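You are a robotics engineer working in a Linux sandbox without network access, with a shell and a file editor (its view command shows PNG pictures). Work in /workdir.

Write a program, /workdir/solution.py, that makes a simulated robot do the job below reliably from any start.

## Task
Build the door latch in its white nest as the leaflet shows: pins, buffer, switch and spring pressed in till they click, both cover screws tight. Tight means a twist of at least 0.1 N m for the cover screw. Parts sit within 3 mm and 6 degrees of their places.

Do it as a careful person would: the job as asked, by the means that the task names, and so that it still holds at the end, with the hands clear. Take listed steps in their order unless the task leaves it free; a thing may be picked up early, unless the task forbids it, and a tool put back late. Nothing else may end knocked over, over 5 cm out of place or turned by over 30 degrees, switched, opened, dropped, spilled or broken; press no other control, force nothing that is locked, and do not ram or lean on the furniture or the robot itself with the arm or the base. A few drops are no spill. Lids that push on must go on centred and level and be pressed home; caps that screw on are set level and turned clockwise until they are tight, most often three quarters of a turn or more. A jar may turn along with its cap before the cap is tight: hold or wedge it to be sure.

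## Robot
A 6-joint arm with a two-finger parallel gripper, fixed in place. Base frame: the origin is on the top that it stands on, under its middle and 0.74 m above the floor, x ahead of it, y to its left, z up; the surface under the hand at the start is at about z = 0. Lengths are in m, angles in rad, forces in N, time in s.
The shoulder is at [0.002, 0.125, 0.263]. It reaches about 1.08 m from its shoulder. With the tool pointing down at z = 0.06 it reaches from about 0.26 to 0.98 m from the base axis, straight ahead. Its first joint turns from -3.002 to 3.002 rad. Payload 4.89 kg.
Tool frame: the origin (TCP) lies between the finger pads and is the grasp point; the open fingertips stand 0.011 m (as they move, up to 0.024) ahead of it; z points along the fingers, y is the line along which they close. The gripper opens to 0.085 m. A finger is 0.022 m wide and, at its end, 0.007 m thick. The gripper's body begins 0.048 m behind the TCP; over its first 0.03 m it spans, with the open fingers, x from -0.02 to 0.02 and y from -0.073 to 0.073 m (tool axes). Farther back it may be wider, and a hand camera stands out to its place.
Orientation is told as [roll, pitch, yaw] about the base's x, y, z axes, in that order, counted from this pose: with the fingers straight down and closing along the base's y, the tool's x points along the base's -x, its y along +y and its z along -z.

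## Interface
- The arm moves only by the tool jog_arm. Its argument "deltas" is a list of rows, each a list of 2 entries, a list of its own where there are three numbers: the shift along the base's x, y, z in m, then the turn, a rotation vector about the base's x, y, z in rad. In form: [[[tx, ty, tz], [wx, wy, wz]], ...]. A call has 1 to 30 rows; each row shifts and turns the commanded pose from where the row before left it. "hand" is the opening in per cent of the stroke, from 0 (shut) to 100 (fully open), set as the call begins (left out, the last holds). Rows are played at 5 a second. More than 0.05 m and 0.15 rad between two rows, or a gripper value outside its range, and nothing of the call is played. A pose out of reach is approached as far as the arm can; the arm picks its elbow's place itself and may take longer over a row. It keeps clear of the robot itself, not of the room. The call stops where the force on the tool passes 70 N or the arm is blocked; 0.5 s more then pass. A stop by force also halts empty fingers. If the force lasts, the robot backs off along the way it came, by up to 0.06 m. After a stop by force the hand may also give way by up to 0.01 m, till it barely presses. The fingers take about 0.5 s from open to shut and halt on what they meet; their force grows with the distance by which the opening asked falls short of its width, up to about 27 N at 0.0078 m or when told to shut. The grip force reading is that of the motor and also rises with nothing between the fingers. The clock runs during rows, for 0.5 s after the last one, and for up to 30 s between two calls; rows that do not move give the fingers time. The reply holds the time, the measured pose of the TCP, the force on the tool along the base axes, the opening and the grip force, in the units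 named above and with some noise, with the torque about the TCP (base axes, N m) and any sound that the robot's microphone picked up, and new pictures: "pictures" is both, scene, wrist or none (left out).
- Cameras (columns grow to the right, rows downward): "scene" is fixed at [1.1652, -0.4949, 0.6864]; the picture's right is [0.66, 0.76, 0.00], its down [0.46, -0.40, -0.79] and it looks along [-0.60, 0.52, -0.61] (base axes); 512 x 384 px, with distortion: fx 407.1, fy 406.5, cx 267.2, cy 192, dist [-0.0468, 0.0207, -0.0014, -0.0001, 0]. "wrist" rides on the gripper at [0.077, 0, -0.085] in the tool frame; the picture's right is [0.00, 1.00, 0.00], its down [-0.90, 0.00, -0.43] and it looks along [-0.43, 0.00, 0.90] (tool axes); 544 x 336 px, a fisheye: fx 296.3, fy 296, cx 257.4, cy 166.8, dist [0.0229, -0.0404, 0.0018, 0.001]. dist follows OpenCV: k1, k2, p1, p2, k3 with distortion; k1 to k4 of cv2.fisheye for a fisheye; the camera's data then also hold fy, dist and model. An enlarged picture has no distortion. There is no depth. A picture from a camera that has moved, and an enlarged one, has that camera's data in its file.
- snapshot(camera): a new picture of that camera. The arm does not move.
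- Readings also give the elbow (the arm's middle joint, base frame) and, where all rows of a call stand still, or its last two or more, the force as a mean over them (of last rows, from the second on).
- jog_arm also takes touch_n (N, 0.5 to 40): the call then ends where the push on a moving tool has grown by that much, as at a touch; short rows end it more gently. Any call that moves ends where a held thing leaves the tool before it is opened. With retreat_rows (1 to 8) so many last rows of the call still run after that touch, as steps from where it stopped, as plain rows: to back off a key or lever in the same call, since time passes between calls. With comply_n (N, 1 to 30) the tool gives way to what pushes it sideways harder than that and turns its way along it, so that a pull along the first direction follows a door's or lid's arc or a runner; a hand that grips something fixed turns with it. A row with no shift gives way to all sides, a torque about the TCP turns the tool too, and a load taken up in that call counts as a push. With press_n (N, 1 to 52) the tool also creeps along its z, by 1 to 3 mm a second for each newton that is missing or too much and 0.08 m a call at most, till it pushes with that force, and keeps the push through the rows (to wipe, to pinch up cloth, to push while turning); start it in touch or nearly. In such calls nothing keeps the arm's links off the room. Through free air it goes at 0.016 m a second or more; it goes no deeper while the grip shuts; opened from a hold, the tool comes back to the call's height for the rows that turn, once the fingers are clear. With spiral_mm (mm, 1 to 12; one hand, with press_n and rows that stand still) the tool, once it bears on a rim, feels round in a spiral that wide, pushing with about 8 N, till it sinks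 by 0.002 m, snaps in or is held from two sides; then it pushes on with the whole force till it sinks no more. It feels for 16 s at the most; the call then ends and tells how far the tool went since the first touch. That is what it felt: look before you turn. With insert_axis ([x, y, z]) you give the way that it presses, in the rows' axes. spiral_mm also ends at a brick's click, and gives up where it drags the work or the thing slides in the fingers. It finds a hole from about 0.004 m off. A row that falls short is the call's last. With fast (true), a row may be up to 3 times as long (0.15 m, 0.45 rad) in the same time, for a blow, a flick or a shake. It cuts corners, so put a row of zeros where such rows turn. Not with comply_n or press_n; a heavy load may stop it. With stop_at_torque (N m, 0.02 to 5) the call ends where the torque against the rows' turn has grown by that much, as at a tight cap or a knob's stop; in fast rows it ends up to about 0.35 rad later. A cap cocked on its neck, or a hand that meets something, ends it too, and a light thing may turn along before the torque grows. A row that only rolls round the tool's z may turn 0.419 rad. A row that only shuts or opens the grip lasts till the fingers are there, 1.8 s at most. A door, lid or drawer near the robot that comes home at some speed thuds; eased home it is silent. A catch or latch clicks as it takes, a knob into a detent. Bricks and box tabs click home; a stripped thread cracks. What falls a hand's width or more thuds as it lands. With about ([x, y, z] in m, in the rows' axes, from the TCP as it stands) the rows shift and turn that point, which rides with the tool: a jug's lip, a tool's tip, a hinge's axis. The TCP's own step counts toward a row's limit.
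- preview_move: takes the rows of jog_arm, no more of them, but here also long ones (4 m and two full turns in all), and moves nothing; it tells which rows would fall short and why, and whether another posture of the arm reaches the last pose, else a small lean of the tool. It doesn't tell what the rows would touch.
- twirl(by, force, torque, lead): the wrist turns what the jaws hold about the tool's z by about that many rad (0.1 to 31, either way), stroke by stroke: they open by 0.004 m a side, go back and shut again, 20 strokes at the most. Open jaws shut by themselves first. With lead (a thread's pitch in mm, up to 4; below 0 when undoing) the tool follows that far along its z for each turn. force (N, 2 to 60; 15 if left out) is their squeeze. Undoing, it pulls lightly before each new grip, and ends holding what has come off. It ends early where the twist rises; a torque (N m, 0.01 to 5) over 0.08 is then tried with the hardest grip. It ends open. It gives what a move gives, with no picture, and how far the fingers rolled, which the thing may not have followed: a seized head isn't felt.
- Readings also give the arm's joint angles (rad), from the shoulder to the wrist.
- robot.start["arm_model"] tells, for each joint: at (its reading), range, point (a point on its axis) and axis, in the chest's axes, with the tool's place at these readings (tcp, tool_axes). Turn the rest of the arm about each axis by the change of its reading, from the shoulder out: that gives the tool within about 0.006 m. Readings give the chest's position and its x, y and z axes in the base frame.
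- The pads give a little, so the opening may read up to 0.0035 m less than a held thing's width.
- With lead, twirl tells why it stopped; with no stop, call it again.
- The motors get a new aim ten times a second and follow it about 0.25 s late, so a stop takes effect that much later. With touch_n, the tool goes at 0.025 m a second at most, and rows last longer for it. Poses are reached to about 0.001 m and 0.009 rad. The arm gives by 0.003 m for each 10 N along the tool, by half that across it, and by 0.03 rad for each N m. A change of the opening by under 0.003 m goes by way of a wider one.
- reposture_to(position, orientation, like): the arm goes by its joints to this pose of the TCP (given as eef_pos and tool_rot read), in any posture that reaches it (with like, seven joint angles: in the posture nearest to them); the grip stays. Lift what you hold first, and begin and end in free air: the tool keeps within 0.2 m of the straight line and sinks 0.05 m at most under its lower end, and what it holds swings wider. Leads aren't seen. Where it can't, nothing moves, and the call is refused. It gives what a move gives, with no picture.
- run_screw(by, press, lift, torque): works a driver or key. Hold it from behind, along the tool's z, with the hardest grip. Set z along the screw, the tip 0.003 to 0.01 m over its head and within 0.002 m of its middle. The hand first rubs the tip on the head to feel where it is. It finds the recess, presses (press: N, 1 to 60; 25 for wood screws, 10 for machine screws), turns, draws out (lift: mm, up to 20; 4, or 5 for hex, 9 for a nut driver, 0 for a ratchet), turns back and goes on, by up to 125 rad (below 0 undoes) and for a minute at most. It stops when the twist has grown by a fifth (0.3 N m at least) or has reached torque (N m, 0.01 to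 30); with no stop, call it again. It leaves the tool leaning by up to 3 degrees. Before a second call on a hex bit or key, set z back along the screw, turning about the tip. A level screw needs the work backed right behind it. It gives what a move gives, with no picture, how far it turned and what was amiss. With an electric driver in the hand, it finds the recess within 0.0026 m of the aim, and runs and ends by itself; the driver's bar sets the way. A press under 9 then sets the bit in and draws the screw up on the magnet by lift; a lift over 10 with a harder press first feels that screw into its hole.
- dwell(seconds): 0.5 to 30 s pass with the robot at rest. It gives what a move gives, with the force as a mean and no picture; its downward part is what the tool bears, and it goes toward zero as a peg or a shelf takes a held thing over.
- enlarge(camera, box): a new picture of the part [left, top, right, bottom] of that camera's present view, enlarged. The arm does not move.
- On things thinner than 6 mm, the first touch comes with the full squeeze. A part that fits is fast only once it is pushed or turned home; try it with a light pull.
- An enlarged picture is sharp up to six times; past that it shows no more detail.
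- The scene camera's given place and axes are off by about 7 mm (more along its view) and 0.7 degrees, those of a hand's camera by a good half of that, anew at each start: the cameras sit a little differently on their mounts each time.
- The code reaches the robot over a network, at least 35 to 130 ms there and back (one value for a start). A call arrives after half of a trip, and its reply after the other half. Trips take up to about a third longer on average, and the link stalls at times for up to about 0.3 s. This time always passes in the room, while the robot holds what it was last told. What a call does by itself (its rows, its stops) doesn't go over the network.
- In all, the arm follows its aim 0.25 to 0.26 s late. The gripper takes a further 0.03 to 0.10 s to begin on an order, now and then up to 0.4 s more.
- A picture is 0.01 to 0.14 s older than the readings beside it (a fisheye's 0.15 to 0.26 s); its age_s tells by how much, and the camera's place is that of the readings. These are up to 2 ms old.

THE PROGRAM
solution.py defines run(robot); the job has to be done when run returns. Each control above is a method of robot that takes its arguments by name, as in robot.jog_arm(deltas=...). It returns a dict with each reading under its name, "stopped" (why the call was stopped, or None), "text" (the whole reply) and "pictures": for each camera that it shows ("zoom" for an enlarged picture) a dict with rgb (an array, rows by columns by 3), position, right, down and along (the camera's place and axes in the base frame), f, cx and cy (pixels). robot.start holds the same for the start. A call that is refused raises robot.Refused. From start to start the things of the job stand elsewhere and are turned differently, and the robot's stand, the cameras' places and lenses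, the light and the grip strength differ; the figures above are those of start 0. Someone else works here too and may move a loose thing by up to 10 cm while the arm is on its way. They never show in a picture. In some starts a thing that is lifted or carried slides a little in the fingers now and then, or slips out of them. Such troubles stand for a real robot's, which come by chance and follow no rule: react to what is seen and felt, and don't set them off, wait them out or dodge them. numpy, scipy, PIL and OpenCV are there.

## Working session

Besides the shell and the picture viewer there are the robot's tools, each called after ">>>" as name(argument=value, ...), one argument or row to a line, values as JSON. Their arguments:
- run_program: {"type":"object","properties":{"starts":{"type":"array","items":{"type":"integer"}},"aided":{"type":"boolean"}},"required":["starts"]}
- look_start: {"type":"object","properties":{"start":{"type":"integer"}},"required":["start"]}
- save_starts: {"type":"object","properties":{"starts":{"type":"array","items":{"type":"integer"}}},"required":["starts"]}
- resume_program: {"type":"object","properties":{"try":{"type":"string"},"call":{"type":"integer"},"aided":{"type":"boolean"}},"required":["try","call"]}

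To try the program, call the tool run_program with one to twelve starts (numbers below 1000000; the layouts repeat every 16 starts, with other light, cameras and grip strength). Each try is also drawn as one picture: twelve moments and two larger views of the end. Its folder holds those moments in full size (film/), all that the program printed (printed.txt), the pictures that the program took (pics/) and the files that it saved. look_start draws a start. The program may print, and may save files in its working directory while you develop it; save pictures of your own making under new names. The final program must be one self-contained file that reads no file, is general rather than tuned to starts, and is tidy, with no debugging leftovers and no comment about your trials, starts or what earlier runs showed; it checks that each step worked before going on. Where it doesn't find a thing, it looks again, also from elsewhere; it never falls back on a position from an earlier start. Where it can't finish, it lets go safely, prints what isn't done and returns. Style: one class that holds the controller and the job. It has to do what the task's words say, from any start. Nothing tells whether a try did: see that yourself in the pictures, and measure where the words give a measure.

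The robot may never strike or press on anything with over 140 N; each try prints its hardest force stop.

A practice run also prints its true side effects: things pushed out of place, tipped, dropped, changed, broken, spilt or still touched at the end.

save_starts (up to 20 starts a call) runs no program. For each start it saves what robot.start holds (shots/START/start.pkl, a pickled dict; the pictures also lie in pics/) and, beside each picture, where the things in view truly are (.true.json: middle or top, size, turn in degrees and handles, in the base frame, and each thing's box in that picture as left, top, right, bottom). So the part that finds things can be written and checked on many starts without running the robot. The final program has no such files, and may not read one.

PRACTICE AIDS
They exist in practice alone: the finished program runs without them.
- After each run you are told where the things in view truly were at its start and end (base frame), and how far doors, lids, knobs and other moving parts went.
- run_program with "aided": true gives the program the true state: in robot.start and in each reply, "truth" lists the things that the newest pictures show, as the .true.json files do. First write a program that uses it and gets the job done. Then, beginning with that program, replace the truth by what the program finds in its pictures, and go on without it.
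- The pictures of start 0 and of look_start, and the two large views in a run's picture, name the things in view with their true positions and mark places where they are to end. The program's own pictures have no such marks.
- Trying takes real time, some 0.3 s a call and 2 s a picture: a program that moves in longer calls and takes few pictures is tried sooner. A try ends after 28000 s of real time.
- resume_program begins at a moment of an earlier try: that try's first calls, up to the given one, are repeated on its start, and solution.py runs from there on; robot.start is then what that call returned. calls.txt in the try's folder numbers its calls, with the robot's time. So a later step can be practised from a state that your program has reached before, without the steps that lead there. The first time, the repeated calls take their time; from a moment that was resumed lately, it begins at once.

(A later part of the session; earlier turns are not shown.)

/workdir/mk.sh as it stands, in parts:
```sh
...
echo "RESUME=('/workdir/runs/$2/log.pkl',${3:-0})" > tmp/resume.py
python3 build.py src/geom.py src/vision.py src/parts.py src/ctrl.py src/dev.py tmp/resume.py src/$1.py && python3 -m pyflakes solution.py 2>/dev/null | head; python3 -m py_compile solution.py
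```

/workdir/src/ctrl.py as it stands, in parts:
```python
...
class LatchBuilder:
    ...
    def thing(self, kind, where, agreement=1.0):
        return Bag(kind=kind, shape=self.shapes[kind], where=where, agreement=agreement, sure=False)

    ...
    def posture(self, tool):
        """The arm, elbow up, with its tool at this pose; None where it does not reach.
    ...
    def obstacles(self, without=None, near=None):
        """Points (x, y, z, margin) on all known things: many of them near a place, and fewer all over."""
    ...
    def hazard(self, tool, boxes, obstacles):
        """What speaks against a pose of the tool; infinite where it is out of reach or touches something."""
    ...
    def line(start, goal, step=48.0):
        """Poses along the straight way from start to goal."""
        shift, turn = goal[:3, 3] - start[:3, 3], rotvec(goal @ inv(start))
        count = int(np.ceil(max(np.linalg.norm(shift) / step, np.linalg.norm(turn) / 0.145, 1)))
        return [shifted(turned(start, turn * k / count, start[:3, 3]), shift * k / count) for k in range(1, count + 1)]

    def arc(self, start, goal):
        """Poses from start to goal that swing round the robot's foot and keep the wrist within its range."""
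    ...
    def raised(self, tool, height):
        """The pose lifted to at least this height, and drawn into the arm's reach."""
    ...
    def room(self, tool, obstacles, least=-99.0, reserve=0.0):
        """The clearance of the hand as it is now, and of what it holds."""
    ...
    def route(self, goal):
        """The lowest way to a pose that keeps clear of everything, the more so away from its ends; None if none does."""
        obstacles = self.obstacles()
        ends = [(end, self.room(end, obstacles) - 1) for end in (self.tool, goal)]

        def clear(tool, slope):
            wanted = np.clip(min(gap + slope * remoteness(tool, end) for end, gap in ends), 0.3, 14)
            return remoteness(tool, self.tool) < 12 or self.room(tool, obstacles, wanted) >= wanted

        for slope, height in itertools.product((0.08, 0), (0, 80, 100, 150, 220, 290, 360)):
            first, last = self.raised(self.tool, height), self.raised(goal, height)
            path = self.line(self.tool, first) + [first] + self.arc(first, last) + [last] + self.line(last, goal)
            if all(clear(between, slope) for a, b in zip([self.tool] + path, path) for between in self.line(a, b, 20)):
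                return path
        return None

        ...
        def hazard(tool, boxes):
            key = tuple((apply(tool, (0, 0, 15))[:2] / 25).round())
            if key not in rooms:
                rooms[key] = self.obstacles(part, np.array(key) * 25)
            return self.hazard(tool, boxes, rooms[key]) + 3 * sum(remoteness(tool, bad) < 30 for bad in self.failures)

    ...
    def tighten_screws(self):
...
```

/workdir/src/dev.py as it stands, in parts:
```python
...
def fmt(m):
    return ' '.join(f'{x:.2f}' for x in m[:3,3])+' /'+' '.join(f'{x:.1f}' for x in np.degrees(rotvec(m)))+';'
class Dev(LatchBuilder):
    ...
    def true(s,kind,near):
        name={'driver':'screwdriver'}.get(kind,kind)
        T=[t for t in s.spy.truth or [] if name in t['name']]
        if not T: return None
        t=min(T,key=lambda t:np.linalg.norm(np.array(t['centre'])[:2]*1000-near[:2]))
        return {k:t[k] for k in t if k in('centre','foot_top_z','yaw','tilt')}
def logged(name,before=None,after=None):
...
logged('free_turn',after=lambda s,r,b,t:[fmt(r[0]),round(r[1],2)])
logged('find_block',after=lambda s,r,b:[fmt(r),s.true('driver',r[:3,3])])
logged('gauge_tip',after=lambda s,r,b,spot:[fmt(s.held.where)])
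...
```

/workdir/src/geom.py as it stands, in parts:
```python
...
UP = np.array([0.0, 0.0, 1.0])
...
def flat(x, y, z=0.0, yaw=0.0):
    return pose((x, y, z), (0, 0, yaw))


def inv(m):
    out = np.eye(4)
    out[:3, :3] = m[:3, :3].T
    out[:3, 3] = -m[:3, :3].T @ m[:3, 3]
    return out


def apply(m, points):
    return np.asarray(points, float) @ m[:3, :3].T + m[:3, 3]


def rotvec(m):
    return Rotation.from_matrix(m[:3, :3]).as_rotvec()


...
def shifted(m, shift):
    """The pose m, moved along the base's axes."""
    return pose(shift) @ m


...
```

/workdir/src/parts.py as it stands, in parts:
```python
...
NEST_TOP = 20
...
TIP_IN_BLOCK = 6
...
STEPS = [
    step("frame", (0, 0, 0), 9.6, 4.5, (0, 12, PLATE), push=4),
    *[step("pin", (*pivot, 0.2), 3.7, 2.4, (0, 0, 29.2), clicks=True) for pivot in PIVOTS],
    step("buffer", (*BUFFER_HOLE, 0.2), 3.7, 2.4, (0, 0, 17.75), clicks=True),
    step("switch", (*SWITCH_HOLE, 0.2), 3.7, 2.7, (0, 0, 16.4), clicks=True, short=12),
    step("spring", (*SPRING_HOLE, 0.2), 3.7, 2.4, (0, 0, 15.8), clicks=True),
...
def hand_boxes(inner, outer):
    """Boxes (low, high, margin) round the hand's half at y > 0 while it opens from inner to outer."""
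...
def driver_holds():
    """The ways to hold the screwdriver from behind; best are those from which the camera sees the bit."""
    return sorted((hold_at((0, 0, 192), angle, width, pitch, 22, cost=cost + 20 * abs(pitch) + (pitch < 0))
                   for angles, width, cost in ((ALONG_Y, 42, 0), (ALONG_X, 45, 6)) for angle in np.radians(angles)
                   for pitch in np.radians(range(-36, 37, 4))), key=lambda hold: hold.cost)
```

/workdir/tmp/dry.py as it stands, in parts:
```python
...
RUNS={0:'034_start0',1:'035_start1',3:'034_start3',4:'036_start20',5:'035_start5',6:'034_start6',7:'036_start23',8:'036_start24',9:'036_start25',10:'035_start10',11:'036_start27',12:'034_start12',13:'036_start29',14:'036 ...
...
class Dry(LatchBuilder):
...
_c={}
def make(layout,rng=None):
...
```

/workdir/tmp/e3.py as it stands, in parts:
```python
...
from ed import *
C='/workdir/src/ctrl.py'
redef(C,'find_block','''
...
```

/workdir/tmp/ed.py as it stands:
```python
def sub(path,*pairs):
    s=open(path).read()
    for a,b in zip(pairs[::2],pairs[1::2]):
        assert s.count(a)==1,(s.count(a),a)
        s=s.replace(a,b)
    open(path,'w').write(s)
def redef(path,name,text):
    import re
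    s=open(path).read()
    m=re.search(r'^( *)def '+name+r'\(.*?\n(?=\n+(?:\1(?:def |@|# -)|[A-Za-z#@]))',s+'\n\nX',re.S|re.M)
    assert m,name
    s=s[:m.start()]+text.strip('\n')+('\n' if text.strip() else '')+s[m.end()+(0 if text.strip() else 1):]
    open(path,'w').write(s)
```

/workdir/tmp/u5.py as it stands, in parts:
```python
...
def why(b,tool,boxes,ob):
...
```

```bash
cd /workdir; cat src/geom.py src/vision.py; cat tmp/rep.py
```

```text
import contextlib
import functools
import itertools
from types import SimpleNamespace as Bag

import cv2
import numpy as np
from scipy.ndimage import binary_erosion
from scipy.spatial import ConvexHull, cKDTree
from scipy.spatial.transform import Rotation

# ---------------------------------------------------------------------------
# Poses.  Lengths are in mm throughout; a pose is a 4 x 4 matrix.
# ---------------------------------------------------------------------------

UP = np.array([0.0, 0.0, 1.0])


def pose(shift=(0, 0, 0), turn=(0, 0, 0)):
    """The pose with this shift and this rotation vector."""
    m = np.eye(4)
    m[:3, :3] = cv2.Rodrigues(np.array(turn, float))[0]
    m[:3, 3] = shift
    return m


def flat(x, y, z=0.0, yaw=0.0):
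    return pose((x, y, z), (0, 0, yaw))


def inv(m):
    out = np.eye(4)
    out[:3, :3] = m[:3, :3].T
    out[:3, 3] = -m[:3, :3].T @ m[:3, 3]
    return out


def apply(m, points):
    return np.asarray(points, float) @ m[:3, :3].T + m[:3, 3]


def rotvec(m):
    return Rotation.from_matrix(m[:3, :3]).as_rotvec()


def unit(v):
    v = np.asarray(v, float)
    return v / np.maximum(np.linalg.norm(v, axis=-1, keepdims=True), 1e-9)


def wrap(angle):
    return (angle + np.pi) % (2 * np.pi) - np.pi


def heading(v):
    return np.arctan2(v[1], v[0])


def angle_between(a, b):
    return np.arccos(np.clip(unit(a) @ unit(b), -1, 1))


def remoteness(a, b):
    """How far two poses are apart, with a radian counted as 100 mm."""
    return np.linalg.norm((a - b)[:3, 3]) + 100 * np.linalg.norm(rotvec(a @ inv(b)))


def shifted(m, shift):
    """The pose m, moved along the base's axes."""
    return pose(shift) @ m


def turned(m, turn, about):
    """The pose m, turned by a rotation vector (base axes) about a point."""
    return pose(about) @ pose(turn=turn) @ pose(-np.asarray(about, float)) @ m


# ---------------------------------------------------------------------------
# Shapes: solids made of prisms and turned pieces, with the edges they show.
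# ---------------------------------------------------------------------------

FACETS = 32


def ring(x, y, radius, first=0.0, last=360.0, count=FACETS):
    angles = np.radians(np.linspace(first, last, count, endpoint=last - first != 360))
    return [(x + radius * np.cos(a), y + radius * np.sin(a)) for a in angles]


def prism(outline, low, high, holes=(), seen=True):
    """An upright prism with round holes (x, y, radius); unseen ones only hide others."""
    points = np.array(outline, float)
    if cv2.contourArea(points.astype(np.float32), True) < 0:
        points = points[::-1]
    return Bag(outline=points, low=low, high=high, holes=holes, profile=None, seen=seen)


def block(x0, x1, y0, y1, low, high, holes=(), seen=True):
    return prism([(x0, y0), (x1, y0), (x1, y1), (x0, y1)], low, high, holes, seen)


def lathe(x, y, profile, bore=0.0):
    """A turned piece; its profile is a list of (radius, z) from the bottom up."""
    profile = np.array(profile, float)
    return Bag(outline=np.array(ring(x, y, profile[:, 0].max())), low=profile[0, 1], high=profile[-1, 1],
               holes=[(x, y, bore)] if bore else [], profile=profile, centre=(x, y), seen=True)


def piece_edges(piece):
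    """The edges of one piece as (from, to, normal of one face, normal of the other)."""
    edges = []

    def band(lower, upper, below, above):
        """The faces between two loops; below and above are the next faces' normals."""
        sides = unit(np.cross(np.roll(lower, -1, 0) - lower, upper - lower))
        for i, side in enumerate(sides):
            j = (i + 1) % len(lower)
            edges.append((lower[i], upper[i], sides[i - 1], side))
            edges.append((lower[i], lower[j], np.broadcast_to(below, sides.shape)[i], side))
            if above is not None:
                edges.append((upper[i], upper[j], above, side))
        return sides

    def loop(outline, z):
        return np.column_stack([outline, np.full(len(outline), z)])

    if piece.profile is None:
        band(loop(piece.outline, piece.low), loop(piece.outline, piece.high), -UP, UP)
    else:
        loops = [loop(ring(*piece.centre, radius), z) for radius, z in piece.profile]
        below = -UP
        for k in range(len(loops) - 1):
            below = band(loops[k], loops[k + 1], below, UP if k == len(loops) - 2 else None)
    for x, y, radius in piece.holes:
        outline = ring(x, y, radius)[::-1]
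        band(loop(outline, piece.low), loop(outline, piece.high), -UP, UP)
    return edges


def height_maps(pieces, cell):
    """The lowest and highest z of the solid over each cell of a grid."""
    corners = np.vstack([p.outline for p in pieces])
    origin = corners.min(0) - 2
    nx, ny = np.ceil((corners.max(0) + 2 + cell - origin) / cell).astype(int)
    xs, ys = np.meshgrid(origin[0] + cell * np.arange(nx), origin[1] + cell * np.arange(ny))
    low, high = np.full((ny, nx), 1e3, np.float32), np.full((ny, nx), -1e3, np.float32)
    for piece in pieces:
        layers = []
        if piece.profile is None:
            mask = np.zeros((ny, nx), np.uint8)
            cv2.fillPoly(mask, [np.round((piece.outline - origin) / cell * 16).astype(np.int32)], 1, shift=4)
            layers.append((cv2.erode(mask, np.ones((3, 3), np.uint8)) > 0, piece.low, piece.high))
        else:
            radii = np.hypot(xs - piece.centre[0], ys - piece.centre[1])
            for a, b in zip(piece.profile, piece.profile[1:]):
                layers += [(radii < r - cell, z, z) for r, z in np.linspace(a, b, 6)]
        for mask, bottom, top in layers:
            for x, y, radius in piece.holes:
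                mask = mask & (np.hypot(xs - x, ys - y) > radius + cell)
            low[mask] = np.minimum(low[mask], bottom)
            high[mask] = np.maximum(high[mask], top)
    return origin, low, high


def solid(*pieces, spacing=1.0):
    """Joins pieces and samples their edges about every `spacing` mm."""
    cell = max(0.25, spacing / 6)
    origin, low, high = height_maps(pieces, cell)
    shape = Bag(origin=origin, cell=cell, spacing=spacing, low=low, high=high, pieces=pieces)
    rows, corners = [], []
    for piece in pieces:
        owed = 0.5
        for a, b, n1, n2 in piece_edges(piece):
            corners.append(a)
            share = np.linalg.norm(b - a) / spacing
            count = int(owed + share)
            owed += share - count
            if piece.seen:
                rows += [np.r_[a + (b - a) * (k + 0.5) / count, unit(b - a), n1, n2] for k in range(count)]
    rows = np.array(rows)
    shape.points, shape.tangents, shape.n1, shape.n2 = (rows[:, k:k + 3] for k in (0, 3, 6, 9))
    shape.sharp = np.sum(shape.n1 * shape.n2, 1) < 0.85
    corners = np.array(corners)
    shape.hull = corners[ConvexHull(corners).vertices]
    shape.middle = (corners.min(0) + corners.max(0)) / 2
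    shape.radius = np.linalg.norm(shape.hull - shape.middle, axis=1).max()
    step = max(1.0, 1.6 * spacing)
    lattice = np.stack(np.meshgrid(*[np.arange(a - step / 2, b + step, step)
                                     for a, b in zip(corners.min(0), corners.max(0))], indexing="ij"), -1)
    filled = inside(shape, lattice)
    shape.centre = lattice[filled].mean(0)
    cloud = np.vstack([shape.points, lattice[filled & ~binary_erosion(filled)]])
    shape.cloud = cloud[np.unique(np.floor(cloud / step), axis=0, return_index=True)[1]]
    shape.round = all(p.profile is not None and p.centre == (0, 0) for p in pieces)
    if shape.round:
        shape.centre[:2] = 0
    return shape


def cells_of(shape, points):
    cells = np.round((points[..., :2] - shape.origin) / shape.cell).astype(int)
    return np.clip(cells[..., 1], 0, shape.low.shape[0] - 1), np.clip(cells[..., 0], 0, shape.low.shape[1] - 1)


def top_of(shape, points):
    return shape.high[cells_of(shape, points)]


def inside(shape, points):
    cells = cells_of(shape, points)
    return (points[..., 2] > shape.low[cells] + 0.1) & (points[..., 2] < shape.high[cells] - 0.1)


RAY_STEPS = np.r_[0.4:3:0.4, 3:16:0.8, 16:70:1.5]


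def hidden(shape, points, eye):
    """Which points the shape hides from the eye (all in the shape's frame)."""
    rays = unit(eye - points)
    along = np.clip(np.sum((shape.middle - points) * rays, 1), 0, RAY_STEPS[-1])
    near = np.linalg.norm(points + along[:, None] * rays - shape.middle, axis=1) < shape.radius
    if near.any():
        near[near] = inside(shape, points[near, None] + rays[near, None] * RAY_STEPS[:, None]).any(1)
    return near


def visible_edges(shape, where, eye, others=()):
    """The edge samples that an eye sees of a shape: points, tangents (shape's frame), on the outline."""
    local_eye = apply(inv(where), eye)
    rays = local_eye - shape.points
    front1, front2 = np.sum(shape.n1 * rays, 1) > 0, np.sum(shape.n2 * rays, 1) > 0
    outline = front1 != front2
    chosen = np.flatnonzero(outline | (front1 & front2 & shape.sharp))
    chosen = chosen[~hidden(shape, shape.points[chosen], local_eye)]
    for other, other_where in others:
        back = inv(other_where)
        chosen = chosen[~hidden(other, apply(back @ where, shape.points[chosen]), apply(back, eye))]
    return shape.points[chosen], shape.tangents[chosen], outline[chosen]


def resting_poses(shape):
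    """The poses in which a shape can lie on the plane z = 0, the most upright first."""
    planes = ConvexHull(shape.hull).equations
    feet = shape.centre - (planes[:, :3] @ shape.centre + planes[:, 3])[:, None] * planes[:, :3]
    downs = []
    for down in sorted(planes[(feet @ planes[:, :3].T + planes[:, 3]).max(1) < 0.01, :3], key=lambda n: n[2]):
        down = np.array([-np.hypot(*down[:2]), 0, down[2]]) if shape.round else down
        if all(angle_between(down, other) > 0.12 for other in downs):
            downs.append(down)
    poses = [pose(turn=unit(np.cross(down, -UP) + (0, -1e-6, 0)) * angle_between(down, -UP)) for down in downs]
    return [shifted(p, (0, 0, -apply(p, shape.hull)[:, 2].min())) for p in poses]


def box_gap(points, low, high):
    """The distance from a box to the nearest of the points."""
    outside = np.maximum(np.maximum(low - points[:, :3], points[:, :3] - high), 0)
    return np.min(np.sqrt(np.einsum("ij,ij->i", outside, outside)) - points[:, 3], initial=99.0)


def line_gap(points, a, b):
    """The distance from the line between a and b to the nearest of the points."""
    rays = points[:, :3] - a
    rays -= np.clip(rays @ (b - a) / max((b - a) @ (b - a), 1e-9), 0, 1)[:, None] * (b - a)
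    return np.min(np.linalg.norm(rays, axis=1) - points[:, 3], initial=999.0)
from geom import *

# ---------------------------------------------------------------------------
# Pictures: projection, colours and the fit of a shape to a picture's edges.
# ---------------------------------------------------------------------------


def make_view(picture):
    """A picture with its camera; `img` is the square root of its light, which evens out contrast."""
    u, _, vt = np.linalg.svd(np.array([picture["right"], picture["down"], picture["along"]], float).T)
    cam = pose(np.array(picture["position"], float) * 1000)
    cam[:3, :3] = u @ vt
    rgb = np.ascontiguousarray(picture["rgb"], np.uint8)
    img = cv2.GaussianBlur(np.sqrt(rgb.astype(np.float32) + 8) * 16, (0, 0), 0.9)
    return Bag(rgb=rgb, img=img, cam=cam, f=np.array([picture["f"], picture.get("fy", picture["f"])]),
               c=np.array([picture["cx"], picture["cy"]]), model=picture.get("model"),
               dist=picture.get("dist"), tool=None, screens=[], free=np.ones(rgb.shape[:2], np.float32))


def project(view, points):
    local = apply(inv(view.cam), points)
    xy = local[..., :2] / np.maximum(local[..., 2:], 1.0)
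    r = np.linalg.norm(xy, axis=-1, keepdims=True) + 1e-9
    if view.model == "fisheye":
        t = np.arctan(r)
        xy = xy / r * t * (1 + sum(k * t ** (2 * i + 2) for i, k in enumerate(view.dist)))
    elif view.model == "radial":
        r = np.minimum(r, 1.2)
        xy = xy * (1 + view.dist[0] * r ** 2 + view.dist[1] * r ** 4)
    return xy * view.f + view.c


def on_plane(view, pixels, z):
    """Where the rays through these pixels of an enlarged picture meet the height z."""
    xy = (np.asarray(pixels, float) - view.c) / view.f
    rays = np.concatenate([xy, np.ones_like(xy[..., :1])], -1) @ view.cam[:3, :3].T
    return view.cam[:3, 3] + rays * (z - view.cam[2, 3]) / np.minimum(rays[..., 2:], -1e-3)


def pixels_per_mm(view, point):
    return view.f[0] / max(apply(inv(view.cam), point)[2], 1.0)


def in_picture(view, uv, margin=3):
    h, w = view.rgb.shape[:2]
    return (uv[..., 0] > margin) & (uv[..., 1] > margin) & (uv[..., 0] < w - 1 - margin) & (uv[..., 1] < h - 1 - margin)


def sample(image, uv):
    uv = uv.astype(np.float32)
    return cv2.remap(image, uv[..., 0], uv[..., 1], cv2.INTER_LINEAR, borderMode=cv2.BORDER_REPLICATE)


def plan_grid(origin, half_x, half_y, step):
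    """Points in the x-y plane of the pose `origin`, as a picture's rows and columns."""
    xs, ys = np.meshgrid(np.arange(-half_x, half_x + 1e-6, step), np.arange(-half_y, half_y + 1e-6, step))
    return apply(origin, np.dstack([xs, ys, np.zeros_like(xs)]))


def table_colour(views):
    return np.median(np.vstack([view.rgb[::4, ::4].reshape(-1, 3) for view in views]), 0)


def tones(view, grey):
    """Each pixel against the table, in logarithms: brightness, red over green and green over blue."""
    ratio = np.log((cv2.GaussianBlur(view.rgb.astype(np.float32), (0, 0), 0.8) + 4) / (grey + 4)).astype(np.float32)
    return np.dstack([ratio.mean(2), ratio[..., 0] - ratio[..., 1], ratio[..., 1] - ratio[..., 2]])


def likeness(tone, hue):
    """How near each pixel is to a hue, from 0 to 1; without a hue, to the warm white of nest and paper."""
    if hue is None:
        return np.interp(tone[..., 1] + tone[..., 2], (0, 0.06, 0.17, 0.25), (0, 1, 1, 0)) * np.interp(
            tone[..., 0], (-0.3, 0.25), (0, 1))
    return np.clip(1.5 - 2.2 * np.linalg.norm(tone[..., 1:] - hue, axis=2) / np.linalg.norm(hue), 0, 1)


def locate(maps, inner, outer, centre, span, step, yaws):
    """The pose on the table at which (view, measure) maps are high at the inner points and low at the outer."""
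    marks = np.vstack([inner, outer])
    weights = np.r_[np.full(len(inner), 1 / len(inner)), np.full(len(outer), -1 / len(outer))]
    reach, pad = int(span / step), int(np.linalg.norm(marks[:, :2], axis=1).max() / step) + 1
    layers = {}
    for z in set(marks[:, 2]):
        grid = plan_grid(flat(centre[0], centre[1], z), (reach + pad) * step, (reach + pad) * step, step)
        total, count = 0, 0
        for view, measure in maps:
            uv = project(view, grid)
            seen = in_picture(view, uv)
            total, count = total + sample(measure.astype(np.float32), uv) * seen, count + seen
        layers[z] = total / (count + 0.7)
    best, size = (-np.inf, None), 2 * reach + 1
    for yaw in yaws:
        cells = np.round(apply(flat(0, 0, 0, yaw), marks)[:, :2] / step).astype(int) + pad
        score = sum(w * layers[z][i:i + size, j:j + size] for (j, i), z, w in zip(cells, marks[:, 2], weights))
        i, j = np.unravel_index(score.argmax(), score.shape)
        if score[i, j] > best[0]:
            best = (score[i, j], flat(centre[0] + (j - reach) * step, centre[1] + (i - reach) * step, 0, yaw))
    return best


def patch(half_x, half_y, z):
    """Points all over a level rectangle."""
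    return np.array([(x, y, z) for x in np.linspace(-half_x, half_x, 7) for y in np.linspace(-half_y, half_y, 5)])


def rim(half_x, half_y, z):
    """Points round a level rectangle."""
    points = patch(half_x, half_y, z)
    return points[(np.abs(points[:, :2]) > (0.99 * half_x, 0.99 * half_y)).any(1)]


def find_edges(view, uv, normals, reach):
    """The offset along each normal of the likeliest edge within reach (pixels), and its strength."""
    steps = np.arange(-int(reach) - 2, int(reach) + 3)
    line = uv[:, None] + normals[:, None] * steps[:, None]
    aside = normals[:, None, ::-1] * (2, -2)
    profile = (sample(view.img, line) + sample(view.img, line + aside) + sample(view.img, line - aside)) / 3
    slope = np.linalg.norm(profile[:, 2:] - profile[:, :-2], axis=2) / 2
    peaks = (slope[:, 1:-1] >= slope[:, :-2]) & (slope[:, 1:-1] > slope[:, 2:])
    merit = peaks * np.sqrt(slope[:, 1:-1]) * np.exp(-0.5 * (steps[2:-2] / (0.6 * reach)) ** 2)
    rows, best = np.arange(len(uv)), merit.argmax(1) + 1
    a, b, c = slope[rows, best - 1], slope[rows, best], slope[rows, best + 1]
    offset = steps[best + 1] + np.clip(0.5 * (a - c) / np.minimum(a - 2 * b + c, -1e-6), -0.5, 0.5)
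    along = np.linalg.norm(sample(view.img, (uv + normals * offset[:, None])[:, None] + aside / 2)
                           - sample(view.img, (uv + normals * offset[:, None])[:, None] - aside / 2), axis=2)[:, 0] / 2
    return offset, np.maximum(b - along, 0) * (merit.max(1) > 0)


def edge_terms(view, shape, where, reach, others=()):
    """For each visible edge sample: its place, its misfit in mm, the misfit's gradient and its weight."""
    points, tangents, outline = visible_edges(shape, where, view.cam[:3, 3], [*others, *view.screens])
    points = apply(where, points)
    uv = project(view, points)
    run = project(view, points + 0.3 * tangents @ where[:3, :3].T) - uv
    scale = pixels_per_mm(view, apply(where, shape.middle))
    keep = in_picture(view, uv) & (np.linalg.norm(run, axis=1) > 0.05 * scale)
    if keep.sum() < 8:
        return None
    points, uv, normals, outline = points[keep], uv[keep], unit(run[keep])[:, ::-1] * (-1, 1), outline[keep]
    reach_px = max(2.5, reach * scale)
    offset, strength = find_edges(view, uv, normals, reach_px)
    gradient = np.stack([np.sum((project(view, points + step) - uv) * normals, 1) for step in np.eye(3) * 0.1], 1) * 10
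    clear = np.clip((strength - 0.7) / 3, 0, 1)
    weight = clear * np.where(outline, 1, 0.5) / (1 + (offset / (0.4 * reach_px)) ** 2) ** 2
    noise = max(0.8, 0.15 * scale) / scale
    agrees = np.clip((strength - 0.5) / 1.5, 0, 1) * (np.abs(offset) < max(1.3, 0.4 * scale))
    return Bag(points=points, misfit=offset / scale, gradient=gradient / scale, agrees=agrees, outline=outline,
               weight=weight / noise ** 2 * min(1, 60 / len(weight)))


def motion_terms(terms, axes):
    """How the misfits change with a small shift and turn in the frame `axes`."""
    rotation = axes[:3, :3]
    return np.hstack([terms.gradient @ rotation, np.cross(terms.points - axes[:3, 3], terms.gradient) @ rotation])


def nudge(where, axes, step):
    return axes @ pose(step[:3], step[3:]) @ inv(axes) @ where


def fit(shape, where, views, slack, reaches=(2, 1.5, 1, 0.7, 0.5, 0.5), axes=None, others=(), anchor=None):
    """Moves a shape onto the pictures' edges; gives its pose, the share of its edges that agree and their weight.

    `slack` tells how far it may shift along and turn about the `axes` (the base's if none) from `anchor`."""
    anchor = where if anchor is None else anchor
    frame = np.eye(4) if axes is None else axes.copy()
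    stiffness = 1 / np.square(slack)
    found = []
    for reach in reaches:
        frame[:3, 3] = apply(where, shape.middle)
        away = np.r_[frame[:3, 3] - apply(anchor, shape.middle), rotvec(where @ inv(anchor))]
        normal, rhs = np.diag(stiffness), -stiffness * (away.reshape(2, 3) @ frame[:3, :3]).ravel()
        found = [t for t in (edge_terms(view, shape, where, reach, others) for view in views) if t]
        for terms in found:
            jacobian = motion_terms(terms, frame)
            normal += jacobian.T @ (jacobian * terms.weight[:, None])
            rhs += jacobian.T @ (terms.weight * terms.misfit)
        where = nudge(where, frame, np.linalg.solve(normal, rhs))
    if not found:
        return Bag(where=where, agreement=0.0, evidence=-99.0)
    lengths = np.concatenate([np.where(t.outline, 1, 0.4) for t in found]) * shape.spacing
    agreement = float(np.concatenate([t.agrees for t in found]) @ lengths / lengths.sum())
    return Bag(where=where, agreement=agreement, evidence=(agreement - 0.45) * lengths.sum() / len(found))


def fit_with_camera(shape, where, views, mount, given, slack):
    """Fits a shape and the hand camera's mount together; gives both and the share of edges that agree."""
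    anchor = where
    stiffness = 1 / np.square(np.r_[slack, 6, 6, 6, 0.012, 0.012, 0.012])
    for reach in (15, 12, 10, 8, 6, 4, 3, 2, 1.5, 1.5, 1, 1):
        frame, off = pose(apply(where, shape.middle)), inv(given) @ mount
        away = np.r_[frame[:3, 3] - apply(anchor, shape.middle), rotvec(where @ inv(anchor)), off[:3, 3], rotvec(off)]
        normal, rhs, agrees = np.diag(stiffness), -stiffness * away, [0.0]
        for view in views:
            view.cam = view.tool @ mount
            terms = edge_terms(view, shape, where, reach)
            if terms:
                jacobian = np.hstack([motion_terms(terms, frame), -motion_terms(terms, view.cam)])
                normal += jacobian.T @ (jacobian * terms.weight[:, None])
                rhs += jacobian.T @ (terms.weight * terms.misfit)
                agrees += list(terms.agrees)
        step = np.linalg.solve(normal, rhs)
        where, mount = nudge(where, frame, step[:6]), mount @ pose(step[6:9], step[9:])
    return Bag(where=where, mount=mount, agreement=float(np.mean(agrees)))


def edge_field(view, grid):
    """How clear an edge is at each point of a grid, times the cosine and sine of twice its direction."""
    uv = project(view, grid)
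    scale = pixels_per_mm(view, grid.mean((0, 1))) * np.linalg.norm(grid[0, 1] - grid[0, 0])
    plan = sample(cv2.GaussianBlur(view.img, (0, 0), 0.4 * scale), uv)
    gx, gy = cv2.Sobel(plan, cv2.CV_32F, 1, 0) / 8, cv2.Sobel(plan, cv2.CV_32F, 0, 1) / 8
    xx, yy, xy = (gx * gx).sum(2), (gy * gy).sum(2), (gx * gy).sum(2)
    strength = np.sqrt(xx + yy)
    ridge = np.clip(2.5 * (strength / (cv2.GaussianBlur(strength, (0, 0), 2.5) + 0.5) - 0.8), 0, 1)
    clear = np.clip((strength - 0.8) / 4, 0, 1) * ridge * in_picture(view, uv) * sample(view.free, uv) / (xx + yy + 1e-6)
    return cv2.GaussianBlur(np.dstack([clear * (xx - yy), clear * 2 * xy]).astype(np.float32), (0, 0), 0.8)


def match(shape, poses, views, centre, span, step, level=None):
    """Slides a shape in each of its poses over the table, up to `span` from the centre.

    Gives the best place of each pose with its score, best first.  With a level, only the edges at that
    height count, which look the same from everywhere."""
    poses = [shifted(p, (np.asarray(centre) - apply(p, shape.middle)) * (1, 1, 0)) for p in poses]
    height = apply(poses[0], shape.middle)[2] if level is None else level
    reach, size = int(span / step), int(shape.radius * (1.5 if level is None else 1.05) / step) + 2
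    grid = plan_grid(flat(centre[0], centre[1], height), (reach + size) * step, (reach + size) * step, step)
    fields = [edge_field(view, grid) for view in views]
    found = []
    for where in poses:
        score = np.zeros((2 * reach + 1, 2 * reach + 1), np.float32)
        for view, field in zip(views, fields):
            eye = view.cam[:3, 3]
            if level is None:
                points, tangents, outline = visible_edges(shape, where, eye)
            else:
                chosen = shape.sharp & (np.abs(apply(where, shape.points)[:, 2] - level) < 0.5)
                points, tangents, outline = shape.points[chosen], shape.tangents[chosen], chosen[chosen]
            ends = apply(where, np.array([points, points + 0.3 * tangents]))
            ends = (eye + (ends - eye) * (height - eye[2]) / (ends[..., 2:] - eye[2]))[..., :2]
            run = ends[1] - ends[0]
            weight = np.where(outline, 1, 0.5) * np.linalg.norm(run, axis=1)
            twice = 2 * np.arctan2(run[:, 1], run[:, 0])
            cells = np.clip(np.round((ends[0] - centre[:2]) / step).astype(int) + size, 0, 2 * size)
            template = np.zeros((2 * size + 1, 2 * size + 1, 2), np.float32)
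            np.add.at(template, (cells[:, 1], cells[:, 0]),
                      -np.column_stack([np.cos(twice), np.sin(twice)]) * (weight / weight.sum())[:, None])
            score += cv2.matchTemplate(field, template, cv2.TM_CCORR) / len(views)
        i, j = np.unravel_index(score.argmax(), score.shape)
        found.append((float(score[i, j]), shifted(where, ((j - reach) * step, (i - reach) * step, 0))))
    return sorted(found, key=lambda item: -item[0])


def spun(rest, count):
    """A resting pose turned to `count` headings."""
    return [flat(0, 0, 0, yaw) @ rest for yaw in np.arange(count) * 2 * np.pi / count]


def silhouette(view, shape, where, margin):
    """The pixels that a shape covers, and those within `margin` mm of it."""
    mask = np.zeros(view.rgb.shape[:2], np.uint8)
    for piece in shape.pieces:
        low, high = (apply(where, np.column_stack([piece.outline, np.full(len(piece.outline), z)]))
                     for z in (piece.low, piece.high))
        depth = apply(inv(view.cam), np.vstack([low, high]))[:, 2]
        if depth.max() > 30:
            low, high = (np.clip(project(view, p), -20000, 20000).round().astype(np.int32) for p in (low, high))
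            for face in [low, high, *np.stack([low, np.roll(low, 1, 0), np.roll(high, 1, 0), high], 1)]:
                cv2.fillPoly(mask, [face], 1)
    scale = view.f[0] / np.linalg.norm(apply(where, shape.middle) - view.cam[:3, 3])
    return cv2.distanceTransform(1 - mask, cv2.DIST_L2, 3) <= margin * scale


def drawn_edges(view, shape, where, margin):
    """The pixels within `margin` mm of the edges that a shape shows."""
    mask = np.ones(view.rgb.shape[:2], np.uint8)
    uv = project(view, apply(where, visible_edges(shape, where, view.cam[:3, 3])[0]))
    columns, rows = uv[in_picture(view, uv, 0)].round().astype(int).T
    mask[rows, columns] = 0
    return cv2.distanceTransform(mask, cv2.DIST_L2, 3) <= margin * pixels_per_mm(view, apply(where, shape.middle))


def busy_spots(view):
    """The places with much fine detail in the free part of a picture, as (strength, pixel); shadows have little."""
    scale = pixels_per_mm(view, on_plane(view, np.array(view.rgb.shape[1::-1]) / 2, 0))
    light = np.log(view.rgb.astype(np.float32).mean(2) + 20)
    fine, coarse = (cv2.GaussianBlur(light * view.free, (0, 0), mm * scale)
                    / (cv2.GaussianBlur(view.free, (0, 0), mm * scale) + 1e-6) for mm in (0.7, 1.8))
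    detail = fine - coarse
    strength = np.sqrt(cv2.GaussianBlur(detail ** 2 * view.free, (0, 0), 3.5 * scale))
    peaks = strength == cv2.dilate(strength, np.ones((int(14 * scale) | 1,) * 2, np.uint8))
    return [(strength[i, j], np.array([j, i])) for i, j in np.argwhere(peaks & (strength > 0.025))]
import sys; sys.path.insert(0,'/workdir/tmp')
from fk import *
def getviews(b,L,lo,hi):
    out=[]
    for v in views(L):
        if lo<=v.n<=hi:
            v.cam=v.tool@b.mount; v.tone=tones(v,b.grey)
            v.screens=[(b.shapes["finger"], v.tool @ flat(0, 0, 0, side) @ flat(0, v.width / 2, tip_reach(v.width)) @ LEAFLET_UP) for side in (0, np.pi)]
            out.append(v)
    return out
def show(ims,name,cols=4,size=400):
    ims=[cv2.resize(i,(size,size)) for i in ims]
    while len(ims)%cols: ims.append(np.zeros_like(ims[0]))
    cv2.imwrite(name,np.vstack([np.hstack(ims[i:i+cols]) for i in range(0,len(ims),cols)])[...,::-1])
def world(b): return ' '.join(f"{t.kind}:{t.agreement:.2f}{'!' if t.sure else ''}@{t.where[0,3]:.0f},{t.where[1,3]:.0f}"+(f"(t{np.degrees(angle_between(t.where[:3,2],UP)):.0f})" if t.where[2,2]<0.99 else '') for t in b.loose)
```

```bash
cd /workdir; export OMP_NUM_THREADS=1 OPENBLAS_NUM_THREADS=1; time python3 tmp/dry.py 8,11
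```

```text
8 12 frame[p0+ w3 c-0] pin[p0+ w10 c-0] pin[p0+ w10 c-0] buffer[p10+ w15 c3] switch[p0+ w22 c0] spring[p12+ w12 c2] claw[p20+ w18 c5] pawl[p0+ w22 c2] lever[p0+ w17 c4] cover[p0+ w6 c0] screw[p0+ w11 c-0] screw[p0+ w11 c-0] driver[p12+ w42 c5] span4.7 noway:drive span4.7 noway:return_driver LIMIT(-2,15) 15s
11 12 frame[p0+ w3 c-0] pin[p0+ w10 c-0] pin[p0+ w10 c-0] buffer[p0+ w15 c-0] switch[p0+ w22 c0] spring[p22+ w12 c4] claw[p0+ w18 c1] pawl[p0+ w22 c2] lever[p0+ w17 c3] cover[p0+ w6 c1] UNFINISHED the screw cannot be gripped where it lies 10s
real	0m26.422s
user	0m26.267s
sys	0m0.124s
```

```bash
cd /workdir; export OMP_NUM_THREADS=1 OPENBLAS_NUM_THREADS=1; python3 - <<'E'
import re
s=open('src/dev.py').read()
s=s.replace("logged('find_block',after=lambda s,r,b:[fmt(r),s.true('driver',r[:3,3])])","logged('find_block',after=lambda s,r,b:[r,'tool' in s.fixed and (fmt(s.fixed['tool'].where),s.true('driver',s.fixed['tool'].where[:3,3]))])")
open('src/dev.py','w').write(s)
E
cat > tmp/v1.py <<'E'
import sys; sys.path.insert(0,'/workdir/tmp')
from dry import *
from u5 import why
def fm(m): return ' '.join(f'{x:.0f}' for x in m[:3,3])+' /'+' '.join(f'{x:.0f}' for x in np.degrees(rotvec(m)))
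def explain(b,goal):
    ob=b.obstacles()
    print('from',fm(b.tool),round(b.room(b.tool,ob),1),'to',fm(goal),round(b.room(goal,ob),1))
    for height in (0,80,100,150,220,290,360):
        first,last=b.raised(b.tool,height),b.raised(goal,height)
        path=b.line(b.tool,first)+[first]+b.arc(first,last)+[last]+b.line(last,goal)
        P=[t for a,c in zip([b.tool]+path,path) for t in b.line(a,c,20)]
        R=[b.room(t,ob) for t in P]; k=int(np.argmin(R))
        print(height,len(P),k,round(R[k],1),fm(P[k]),why(b,P[k],hand_boxes(b.width,b.width),ob), 'first',fm(first),'last',fm(last))
T=Dry.travel
def travel(s,goal):
    if s.route(goal) is None: explain(s,goal)
    return T(s,goal)
Dry.travel=travel
b=make(int(sys.argv[1]))
print({k:fm(t.where) for k,t in b.fixed.items()})
for step in STEPS: b.built.append(b.thing(step.kind,b.fixed['nest'].where@flat(0,0,NEST_TOP)@step.seat))
b.loose=[]
b.tighten_screws(); print(b.log)
E
python3 tmp/v1.py 8; python3 tmp/v1.py 11
```

```text
{'stand': '0 0 0 /0 0 0', 'nest': '230 -600 -0 /-0 0 90', 'leaflet': '-149 -592 0 /2 -127 -127', 'tray': '281 -364 -0 /-0 -0 90', 'tool': '80 -317 0 /0 0 68'}
from 80 -317 283 /143 97 -15 -5.0 to 202 -652 272 /-104 135 11 23.8
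0 27 3 -99.0 87 -347 282 /130 117 -13 reach -5 play 13 99.0 99.0 98.0 97.0 97.0 97.0 L 183/387 156/387 137/373 52/287 first 80 -317 283 /143 97 -15 last 202 -652 272 /-104 135 11
80 27 3 -99.0 87 -347 282 /130 117 -13 reach -5 play 13 99.0 99.0 98.0 97.0 97.0 97.0 L 183/387 156/387 137/373 52/287 first 80 -317 283 /143 97 -15 last 202 -652 272 /-104 135 11
100 27 3 -99.0 87 -347 282 /130 117 -13 reach -5 play 13 99.0 99.0 98.0 97.0 97.0 97.0 L 183/387 156/387 137/373 52/287 first 80 -317 283 /143 97 -15 last 202 -652 272 /-104 135 11
150 27 3 -99.0 87 -347 282 /130 117 -13 reach -5 play 13 99.0 99.0 98.0 97.0 97.0 97.0 L 183/387 156/387 137/373 52/287 first 80 -317 283 /143 97 -15 last 202 -652 272 /-104 135 11
220 27 3 -99.0 87 -347 282 /130 117 -13 reach -5 play 13 99.0 99.0 98.0 97.0 97.0 97.0 L 183/387 156/387 137/373 52/287 first 80 -317 283 /143 97 -15 last 202 -652 272 /-104 135 11
290 27 3 -99.0 87 -347 290 /130 117 -13 reach -5 play 13 99.0 99.0 98.0 97.0 97.0 97.0 L 189/395 163/395 143/381 52/286 first 80 -317 290 /143 97 -15 last 202 -652 290 /-104 135 11
360 35 6 -99.0 87 -347 360 /130 117 -13 reach -5 play 13 99.0 99.0 98.0 97.0 97.0 97.0 L 245/465 224/465 197/451 52/282 first 80 -317 360 /143 97 -15 last 202 -652 360 /-104 135 11
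from 148 -512 301 /-75 149 9 50.0 to 80 -317 283 /143 97 -15 -5.0
0 25 14 -99.0 101 -392 290 /74 162 -3 reach -0 play 16 99.0 99.0 98.0 97.0 97.0 97.0 L 246/411 222/411 188/397 51/298 first 148 -512 301 /-75 149 9 last 80 -317 283 /143 97 -15
80 25 14 -99.0 101 -392 290 /74 162 -3 reach -0 play 16 99.0 99.0 98.0 97.0 97.0 97.0 L 246/411 222/411 188/397 51/298 first 148 -512 301 /-75 149 9 last 80 -317 283 /143 97 -15
100 25 14 -99.0 101 -392 290 /74 162 -3 reach -0 play 16 99.0 99.0 98.0 97.0 97.0 97.0 L 246/411 222/411 188/397 51/298 first 148 -512 301 /-75 149 9 last 80 -317 283 /143 97 -15
150 25 14 -99.0 101 -392 290 /74 162 -3 reach -0 play 16 99.0 99.0 98.0 97.0 97.0 97.0 L 246/411 222/411 188/397 51/298 first 148 -512 301 /-75 149 9 last 80 -317 283 /143 97 -15
220 25 14 -99.0 101 -392 290 /74 162 -3 reach -0 play 16 99.0 99.0 98.0 97.0 97.0 97.0 L 246/411 222/411 188/397 51/298 first 148 -512 301 /-75 149 9 last 80 -317 283 /143 97 -15
290 25 14 -99.0 101 -392 294 /74 162 -3 reach -0 play 16 99.0 99.0 98.0 97.0 97.0 97.0 L 249/415 225/415 190/401 51/298 first 148 -512 301 /-75 149 9 last 80 -317 290 /143 97 -15
360 31 17 -99.0 101 -392 360 /74 162 -3 reach -0 play 16 99.0 99.0 98.0 97.0 97.0 97.0 L 297/481 276/481 230/467 52/295 first 148 -512 360 /-75 149 9 last 80 -317 360 /143 97 -15
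['driver[p12+ w42 c5]', 'span4.7', 'noway:travel', 'span4.7', 'noway:travel', 'LIMIT(-2,15)']
{'stand': '0 0 0 /0 0 0', 'nest': '233 -615 -0 /-0 0 135', 'leaflet': '-98 -762 0 /37 -105 -105', 'tray': '102 -413 -0 /-0 -0 135', 'tool': '-15 -465 0 /0 0 131'}
['driver[p32- w42 c11]', 'span4.7', 'span4.2']
```

```bash
cd /workdir; export OMP_NUM_THREADS=1 OPENBLAS_NUM_THREADS=1; python3 - <<'E'
import sys; sys.path.insert(0,'tmp')
from ed import *
sub('src/ctrl.py','''            path = self.line(self.tool, first) + [first] + self.arc(first, last) + [last] + self.line(last, goal)
''','''            corners = [self.tool, first, first, *(self.raised(tool, 0) for tool in self.arc(first, last)), last, goal]
            path = [tool for a, b in zip(corners, corners[1:]) for tool in self.line(a, b)]
''')
E
python3 tmp/v1.py 8 | cut -c1-220
cat > tmp/v2.py <<'E'
import sys; sys.path.insert(0,'/workdir/tmp')
from dry import *
from u5 import why
def fm(m): return ' '.join(f'{x:.0f}' for x in m[:3,3])+' /'+' '.join(f'{x:.0f}' for x in np.degrees(rotvec(m)))
b=make(11)
rest=b.fixed['tool'].where@flat(0,0,TIP_IN_BLOCK); ob=b.obstacles(b.fixed['tool'],rest[:3,3])
for h in driver_holds():
    t=rest@h.tool; z=[b.hazard(shifted(t,hh*UP),hand_boxes(42,66),ob) for hh in (0,72)]
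    a=b.posture(t)
    if a and a.reach>-15: print(h.width,round(h.cost,1),np.round(z,1),round(a.roll,2),round(a.reach),round(a.play),t[2,0]>0,t[:3,2].round(2))
for t in b.loose:
    if t.kind=='screw': print(fm(t.where), t.where[:3,2].round(2), apply(inv(b.fixed['nest'].where),t.where[:3,3]).round(1),apply(inv(b.fixed['tray'].where),t.where[:3,3]).round(1))
import dry
for t in dry._c[RUNS[11]][2].values():
    if 'screw' in t['name']: print(t)
E
python3 tmp/v2.py; ls shots shots/11 shots/11/pics
```

```text
{'stand': '0 0 0 /0 0 0', 'nest': '230 -600 -0 /-0 0 90', 'leaflet': '-149 -592 0 /2 -127 -127', 'tray': '281 -364 -0 /-0 -0 90', 'tool': '80 -317 0 /0 0 68'}
from 80 -317 283 /143 97 -15 -5.0 to 202 -652 272 /-104 135 11 23.8
0 27 3 -99.0 87 -347 282 /130 117 -13 reach -5 play 13 99.0 99.0 98.0 97.0 97.0 97.0 L 183/387 156/387 137/373 52/287 first 80 -317 283 /143 97 -15 last 202 -652 272 /-104 135 11
80 27 3 -99.0 87 -347 282 /130 117 -13 reach -5 play 13 99.0 99.0 98.0 97.0 97.0 97.0 L 183/387 156/387 137/373 52/287 first 80 -317 283 /143 97 -15 last 202 -652 272 /-104 135 11
100 27 3 -99.0 87 -347 282 /130 117 -13 reach -5 play 13 99.0 99.0 98.0 97.0 97.0 97.0 L 183/387 156/387 137/373 52/287 first 80 -317 283 /143 97 -15 last 202 -652 272 /-104 135 11
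150 27 3 -99.0 87 -347 282 /130 117 -13 reach -5 play 13 99.0 99.0 98.0 97.0 97.0 97.0 L 183/387 156/387 137/373 52/287 first 80 -317 283 /143 97 -15 last 202 -652 272 /-104 135 11
220 27 3 -99.0 87 -347 282 /130 117 -13 reach -5 play 13 99.0 99.0 98.0 97.0 97.0 97.0 L 183/387 156/387 137/373 52/287 first 80 -317 283 /143 97 -15 last 202 -652 272 /-104 135 11
290 27 3 -99.0 87 -347 290 /130 117 -13 reach -5 play 13 99.0 99.0 98.0 97.0 97.0 97.0 L 189/395 163/395 143/381 52/286 first 80 -317 290 /143 97 -15 last 202 -652 290 /-104 135 11
360 35 6 -99.0 87 -347 360 /130 117 -13 reach -5 play 13 99.0 99.0 98.0 97.0 97.0 97.0 L 245/465 224/465 197/451 52/282 first 80 -317 360 /143 97 -15 last 202 -652 360 /-104 135 11
from 148 -512 301 /-75 149 9 50.0 to 80 -317 283 /143 97 -15 -5.0
0 25 14 -99.0 101 -392 290 /74 162 -3 reach -0 play 16 99.0 99.0 98.0 97.0 97.0 97.0 L 246/411 222/411 188/397 51/298 first 148 -512 301 /-75 149 9 last 80 -317 283 /143 97 -15
80 25 14 -99.0 101 -392 290 /74 162 -3 reach -0 play 16 99.0 99.0 98.0 97.0 97.0 97.0 L 246/411 222/411 188/397 51/298 first 148 -512 301 /-75 149 9 last 80 -317 283 /143 97 -15
100 25 14 -99.0 101 -392 290 /74 162 -3 reach -0 play 16 99.0 99.0 98.0 97.0 97.0 97.0 L 246/411 222/411 188/397 51/298 first 148 -512 301 /-75 149 9 last 80 -317 283 /143 97 -15
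150 25 14 -99.0 101 -392 290 /74 162 -3 reach -0 play 16 99.0 99.0 98.0 97.0 97.0 97.0 L 246/411 222/411 188/397 51/298 first 148 -512 301 /-75 149 9 last 80 -317 283 /143 97 -15
220 25 14 -99.0 101 -392 290 /74 162 -3 reach -0 play 16 99.0 99.0 98.0 97.0 97.0 97.0 L 246/411 222/411 188/397 51/298 first 148 -512 301 /-75 149 9 last 80 -317 283 /143 97 -15
290 25 14 -99.0 101 -392 294 /74 162 -3 reach -0 play 16 99.0 99.0 98.0 97.0 97.0 97.0 L 249/415 225/415 190/401 51/298 first 148 -512 301 /-75 149 9 last 80 -317 290 /143 97 -15
360 31 17 -99.0 101 -392 360 /74 162 -3 reach -0 play 16 99.0 99.0 98.0 97.0 97.0 97.0 L 297/481 276/481 230/467 52/295 first 148 -512 360 /-75 149 9 last 80 -317 360 /143 97 -15
['driver[p12+ w42 c5]', 'span4.7', 'noway:travel', 'span4.7', 'noway:travel', 'LIMIT(-2,15)']
42 5.6 [inf inf] -1.02 -13 12 True [-0.18  0.21 -0.96]
42 6.6 [inf inf] 2.12 -13 12 False [-0.18  0.21 -0.96]
42 7.0 [inf inf] -0.98 -7 14 True [-0.22  0.26 -0.94]
42 8.0 [inf inf] 2.16 -7 14 False [-0.22  0.26 -0.94]
42 8.4 [inf inf] -0.94 -1 16 True [-0.27  0.31 -0.91]
42 9.4 [inf inf] 2.2 -1 16 False [-0.27  0.31 -0.91]
42 9.8 [inf inf] -0.9 4 17 True [-0.31  0.35 -0.88]
42 10.8 [inf inf] 2.24 4 17 False [-0.31  0.35 -0.88]
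42 11.2 [1.8 1.8] -0.86 8 18 True [-0.35  0.4  -0.85]
42 12.2 [1.9 1.9] 2.28 8 18 False [-0.35  0.4  -0.85]
42 12.6 [2. 2.] -0.82 12 20 True [-0.39  0.44 -0.81]
42 13.6 [2.1 2.1] 2.33 12 20 False [-0.39  0.44 -0.81]
45 15.8 [inf inf] -2.66 -13 12 True [-0.35 -0.31 -0.88]
45 16.8 [inf inf] 0.48 -13 12 False [-0.35 -0.31 -0.88]
45 17.2 [inf inf] -2.66 -8 14 True [-0.4  -0.35 -0.85]
45 18.2 [inf inf] 0.48 -8 14 False [-0.4  -0.35 -0.85]
45 18.6 [inf inf] -2.66 -4 15 True [-0.44 -0.39 -0.81]
45 19.6 [inf inf] 0.48 -4 15 False [-0.44 -0.39 -0.81]
196 -520 3 /101 -19 127 [ 0.91 -0.35  0.23] [ 93.5 -40.7   2.7] [-141.7    9.6    2.7]
147 -549 0 /-0 -0 -150 [0. 0. 1.] [107.6  14.1   0. ] [-127.5   64.4    0. ]
{'name': 'cover screw', 'centre': [0.203, -0.523, 0.005], 'size': [0.011, 0.011, 0.016], 'yaw': 159.0, 'tilt': 82, 'foot_top_z': [-0.002, 0.012]}
{'name': 'cover screw', 'centre': [0.147, -0.549, 0.008], 'size': [0.011, 0.011, 0.016], 'yaw': -150.0, 'tilt': 0, 'foot_top_z': [0.0, 0.016]}
{'name': 'electric cross screwdriver', 'centre': [-0.014, -0.464, 0.159], 'size': [0.042, 0.042, 0.134], 'yaw': 131.0, 'tilt': 0, 'foot_top_z': [0.092, 0.226]}
{'name': 'electric cross screwdriver shaft', 'centre': [-0.014, -0.465, 0.055], 'moves': 'turns', 'axis': [0.01, 0.0, 1.0], 'pivot': [-0.015, -0.465, 0.006], 'now': -0.0, 'shut_open': [0.0, 360.0]}
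shots:
0
1
10
12
13
14
15
2
3
4
5
6
7
8
9ls: cannot access 'shots/11': No such file or directory
ls: cannot access 'shots/11/pics': No such file or directory
```

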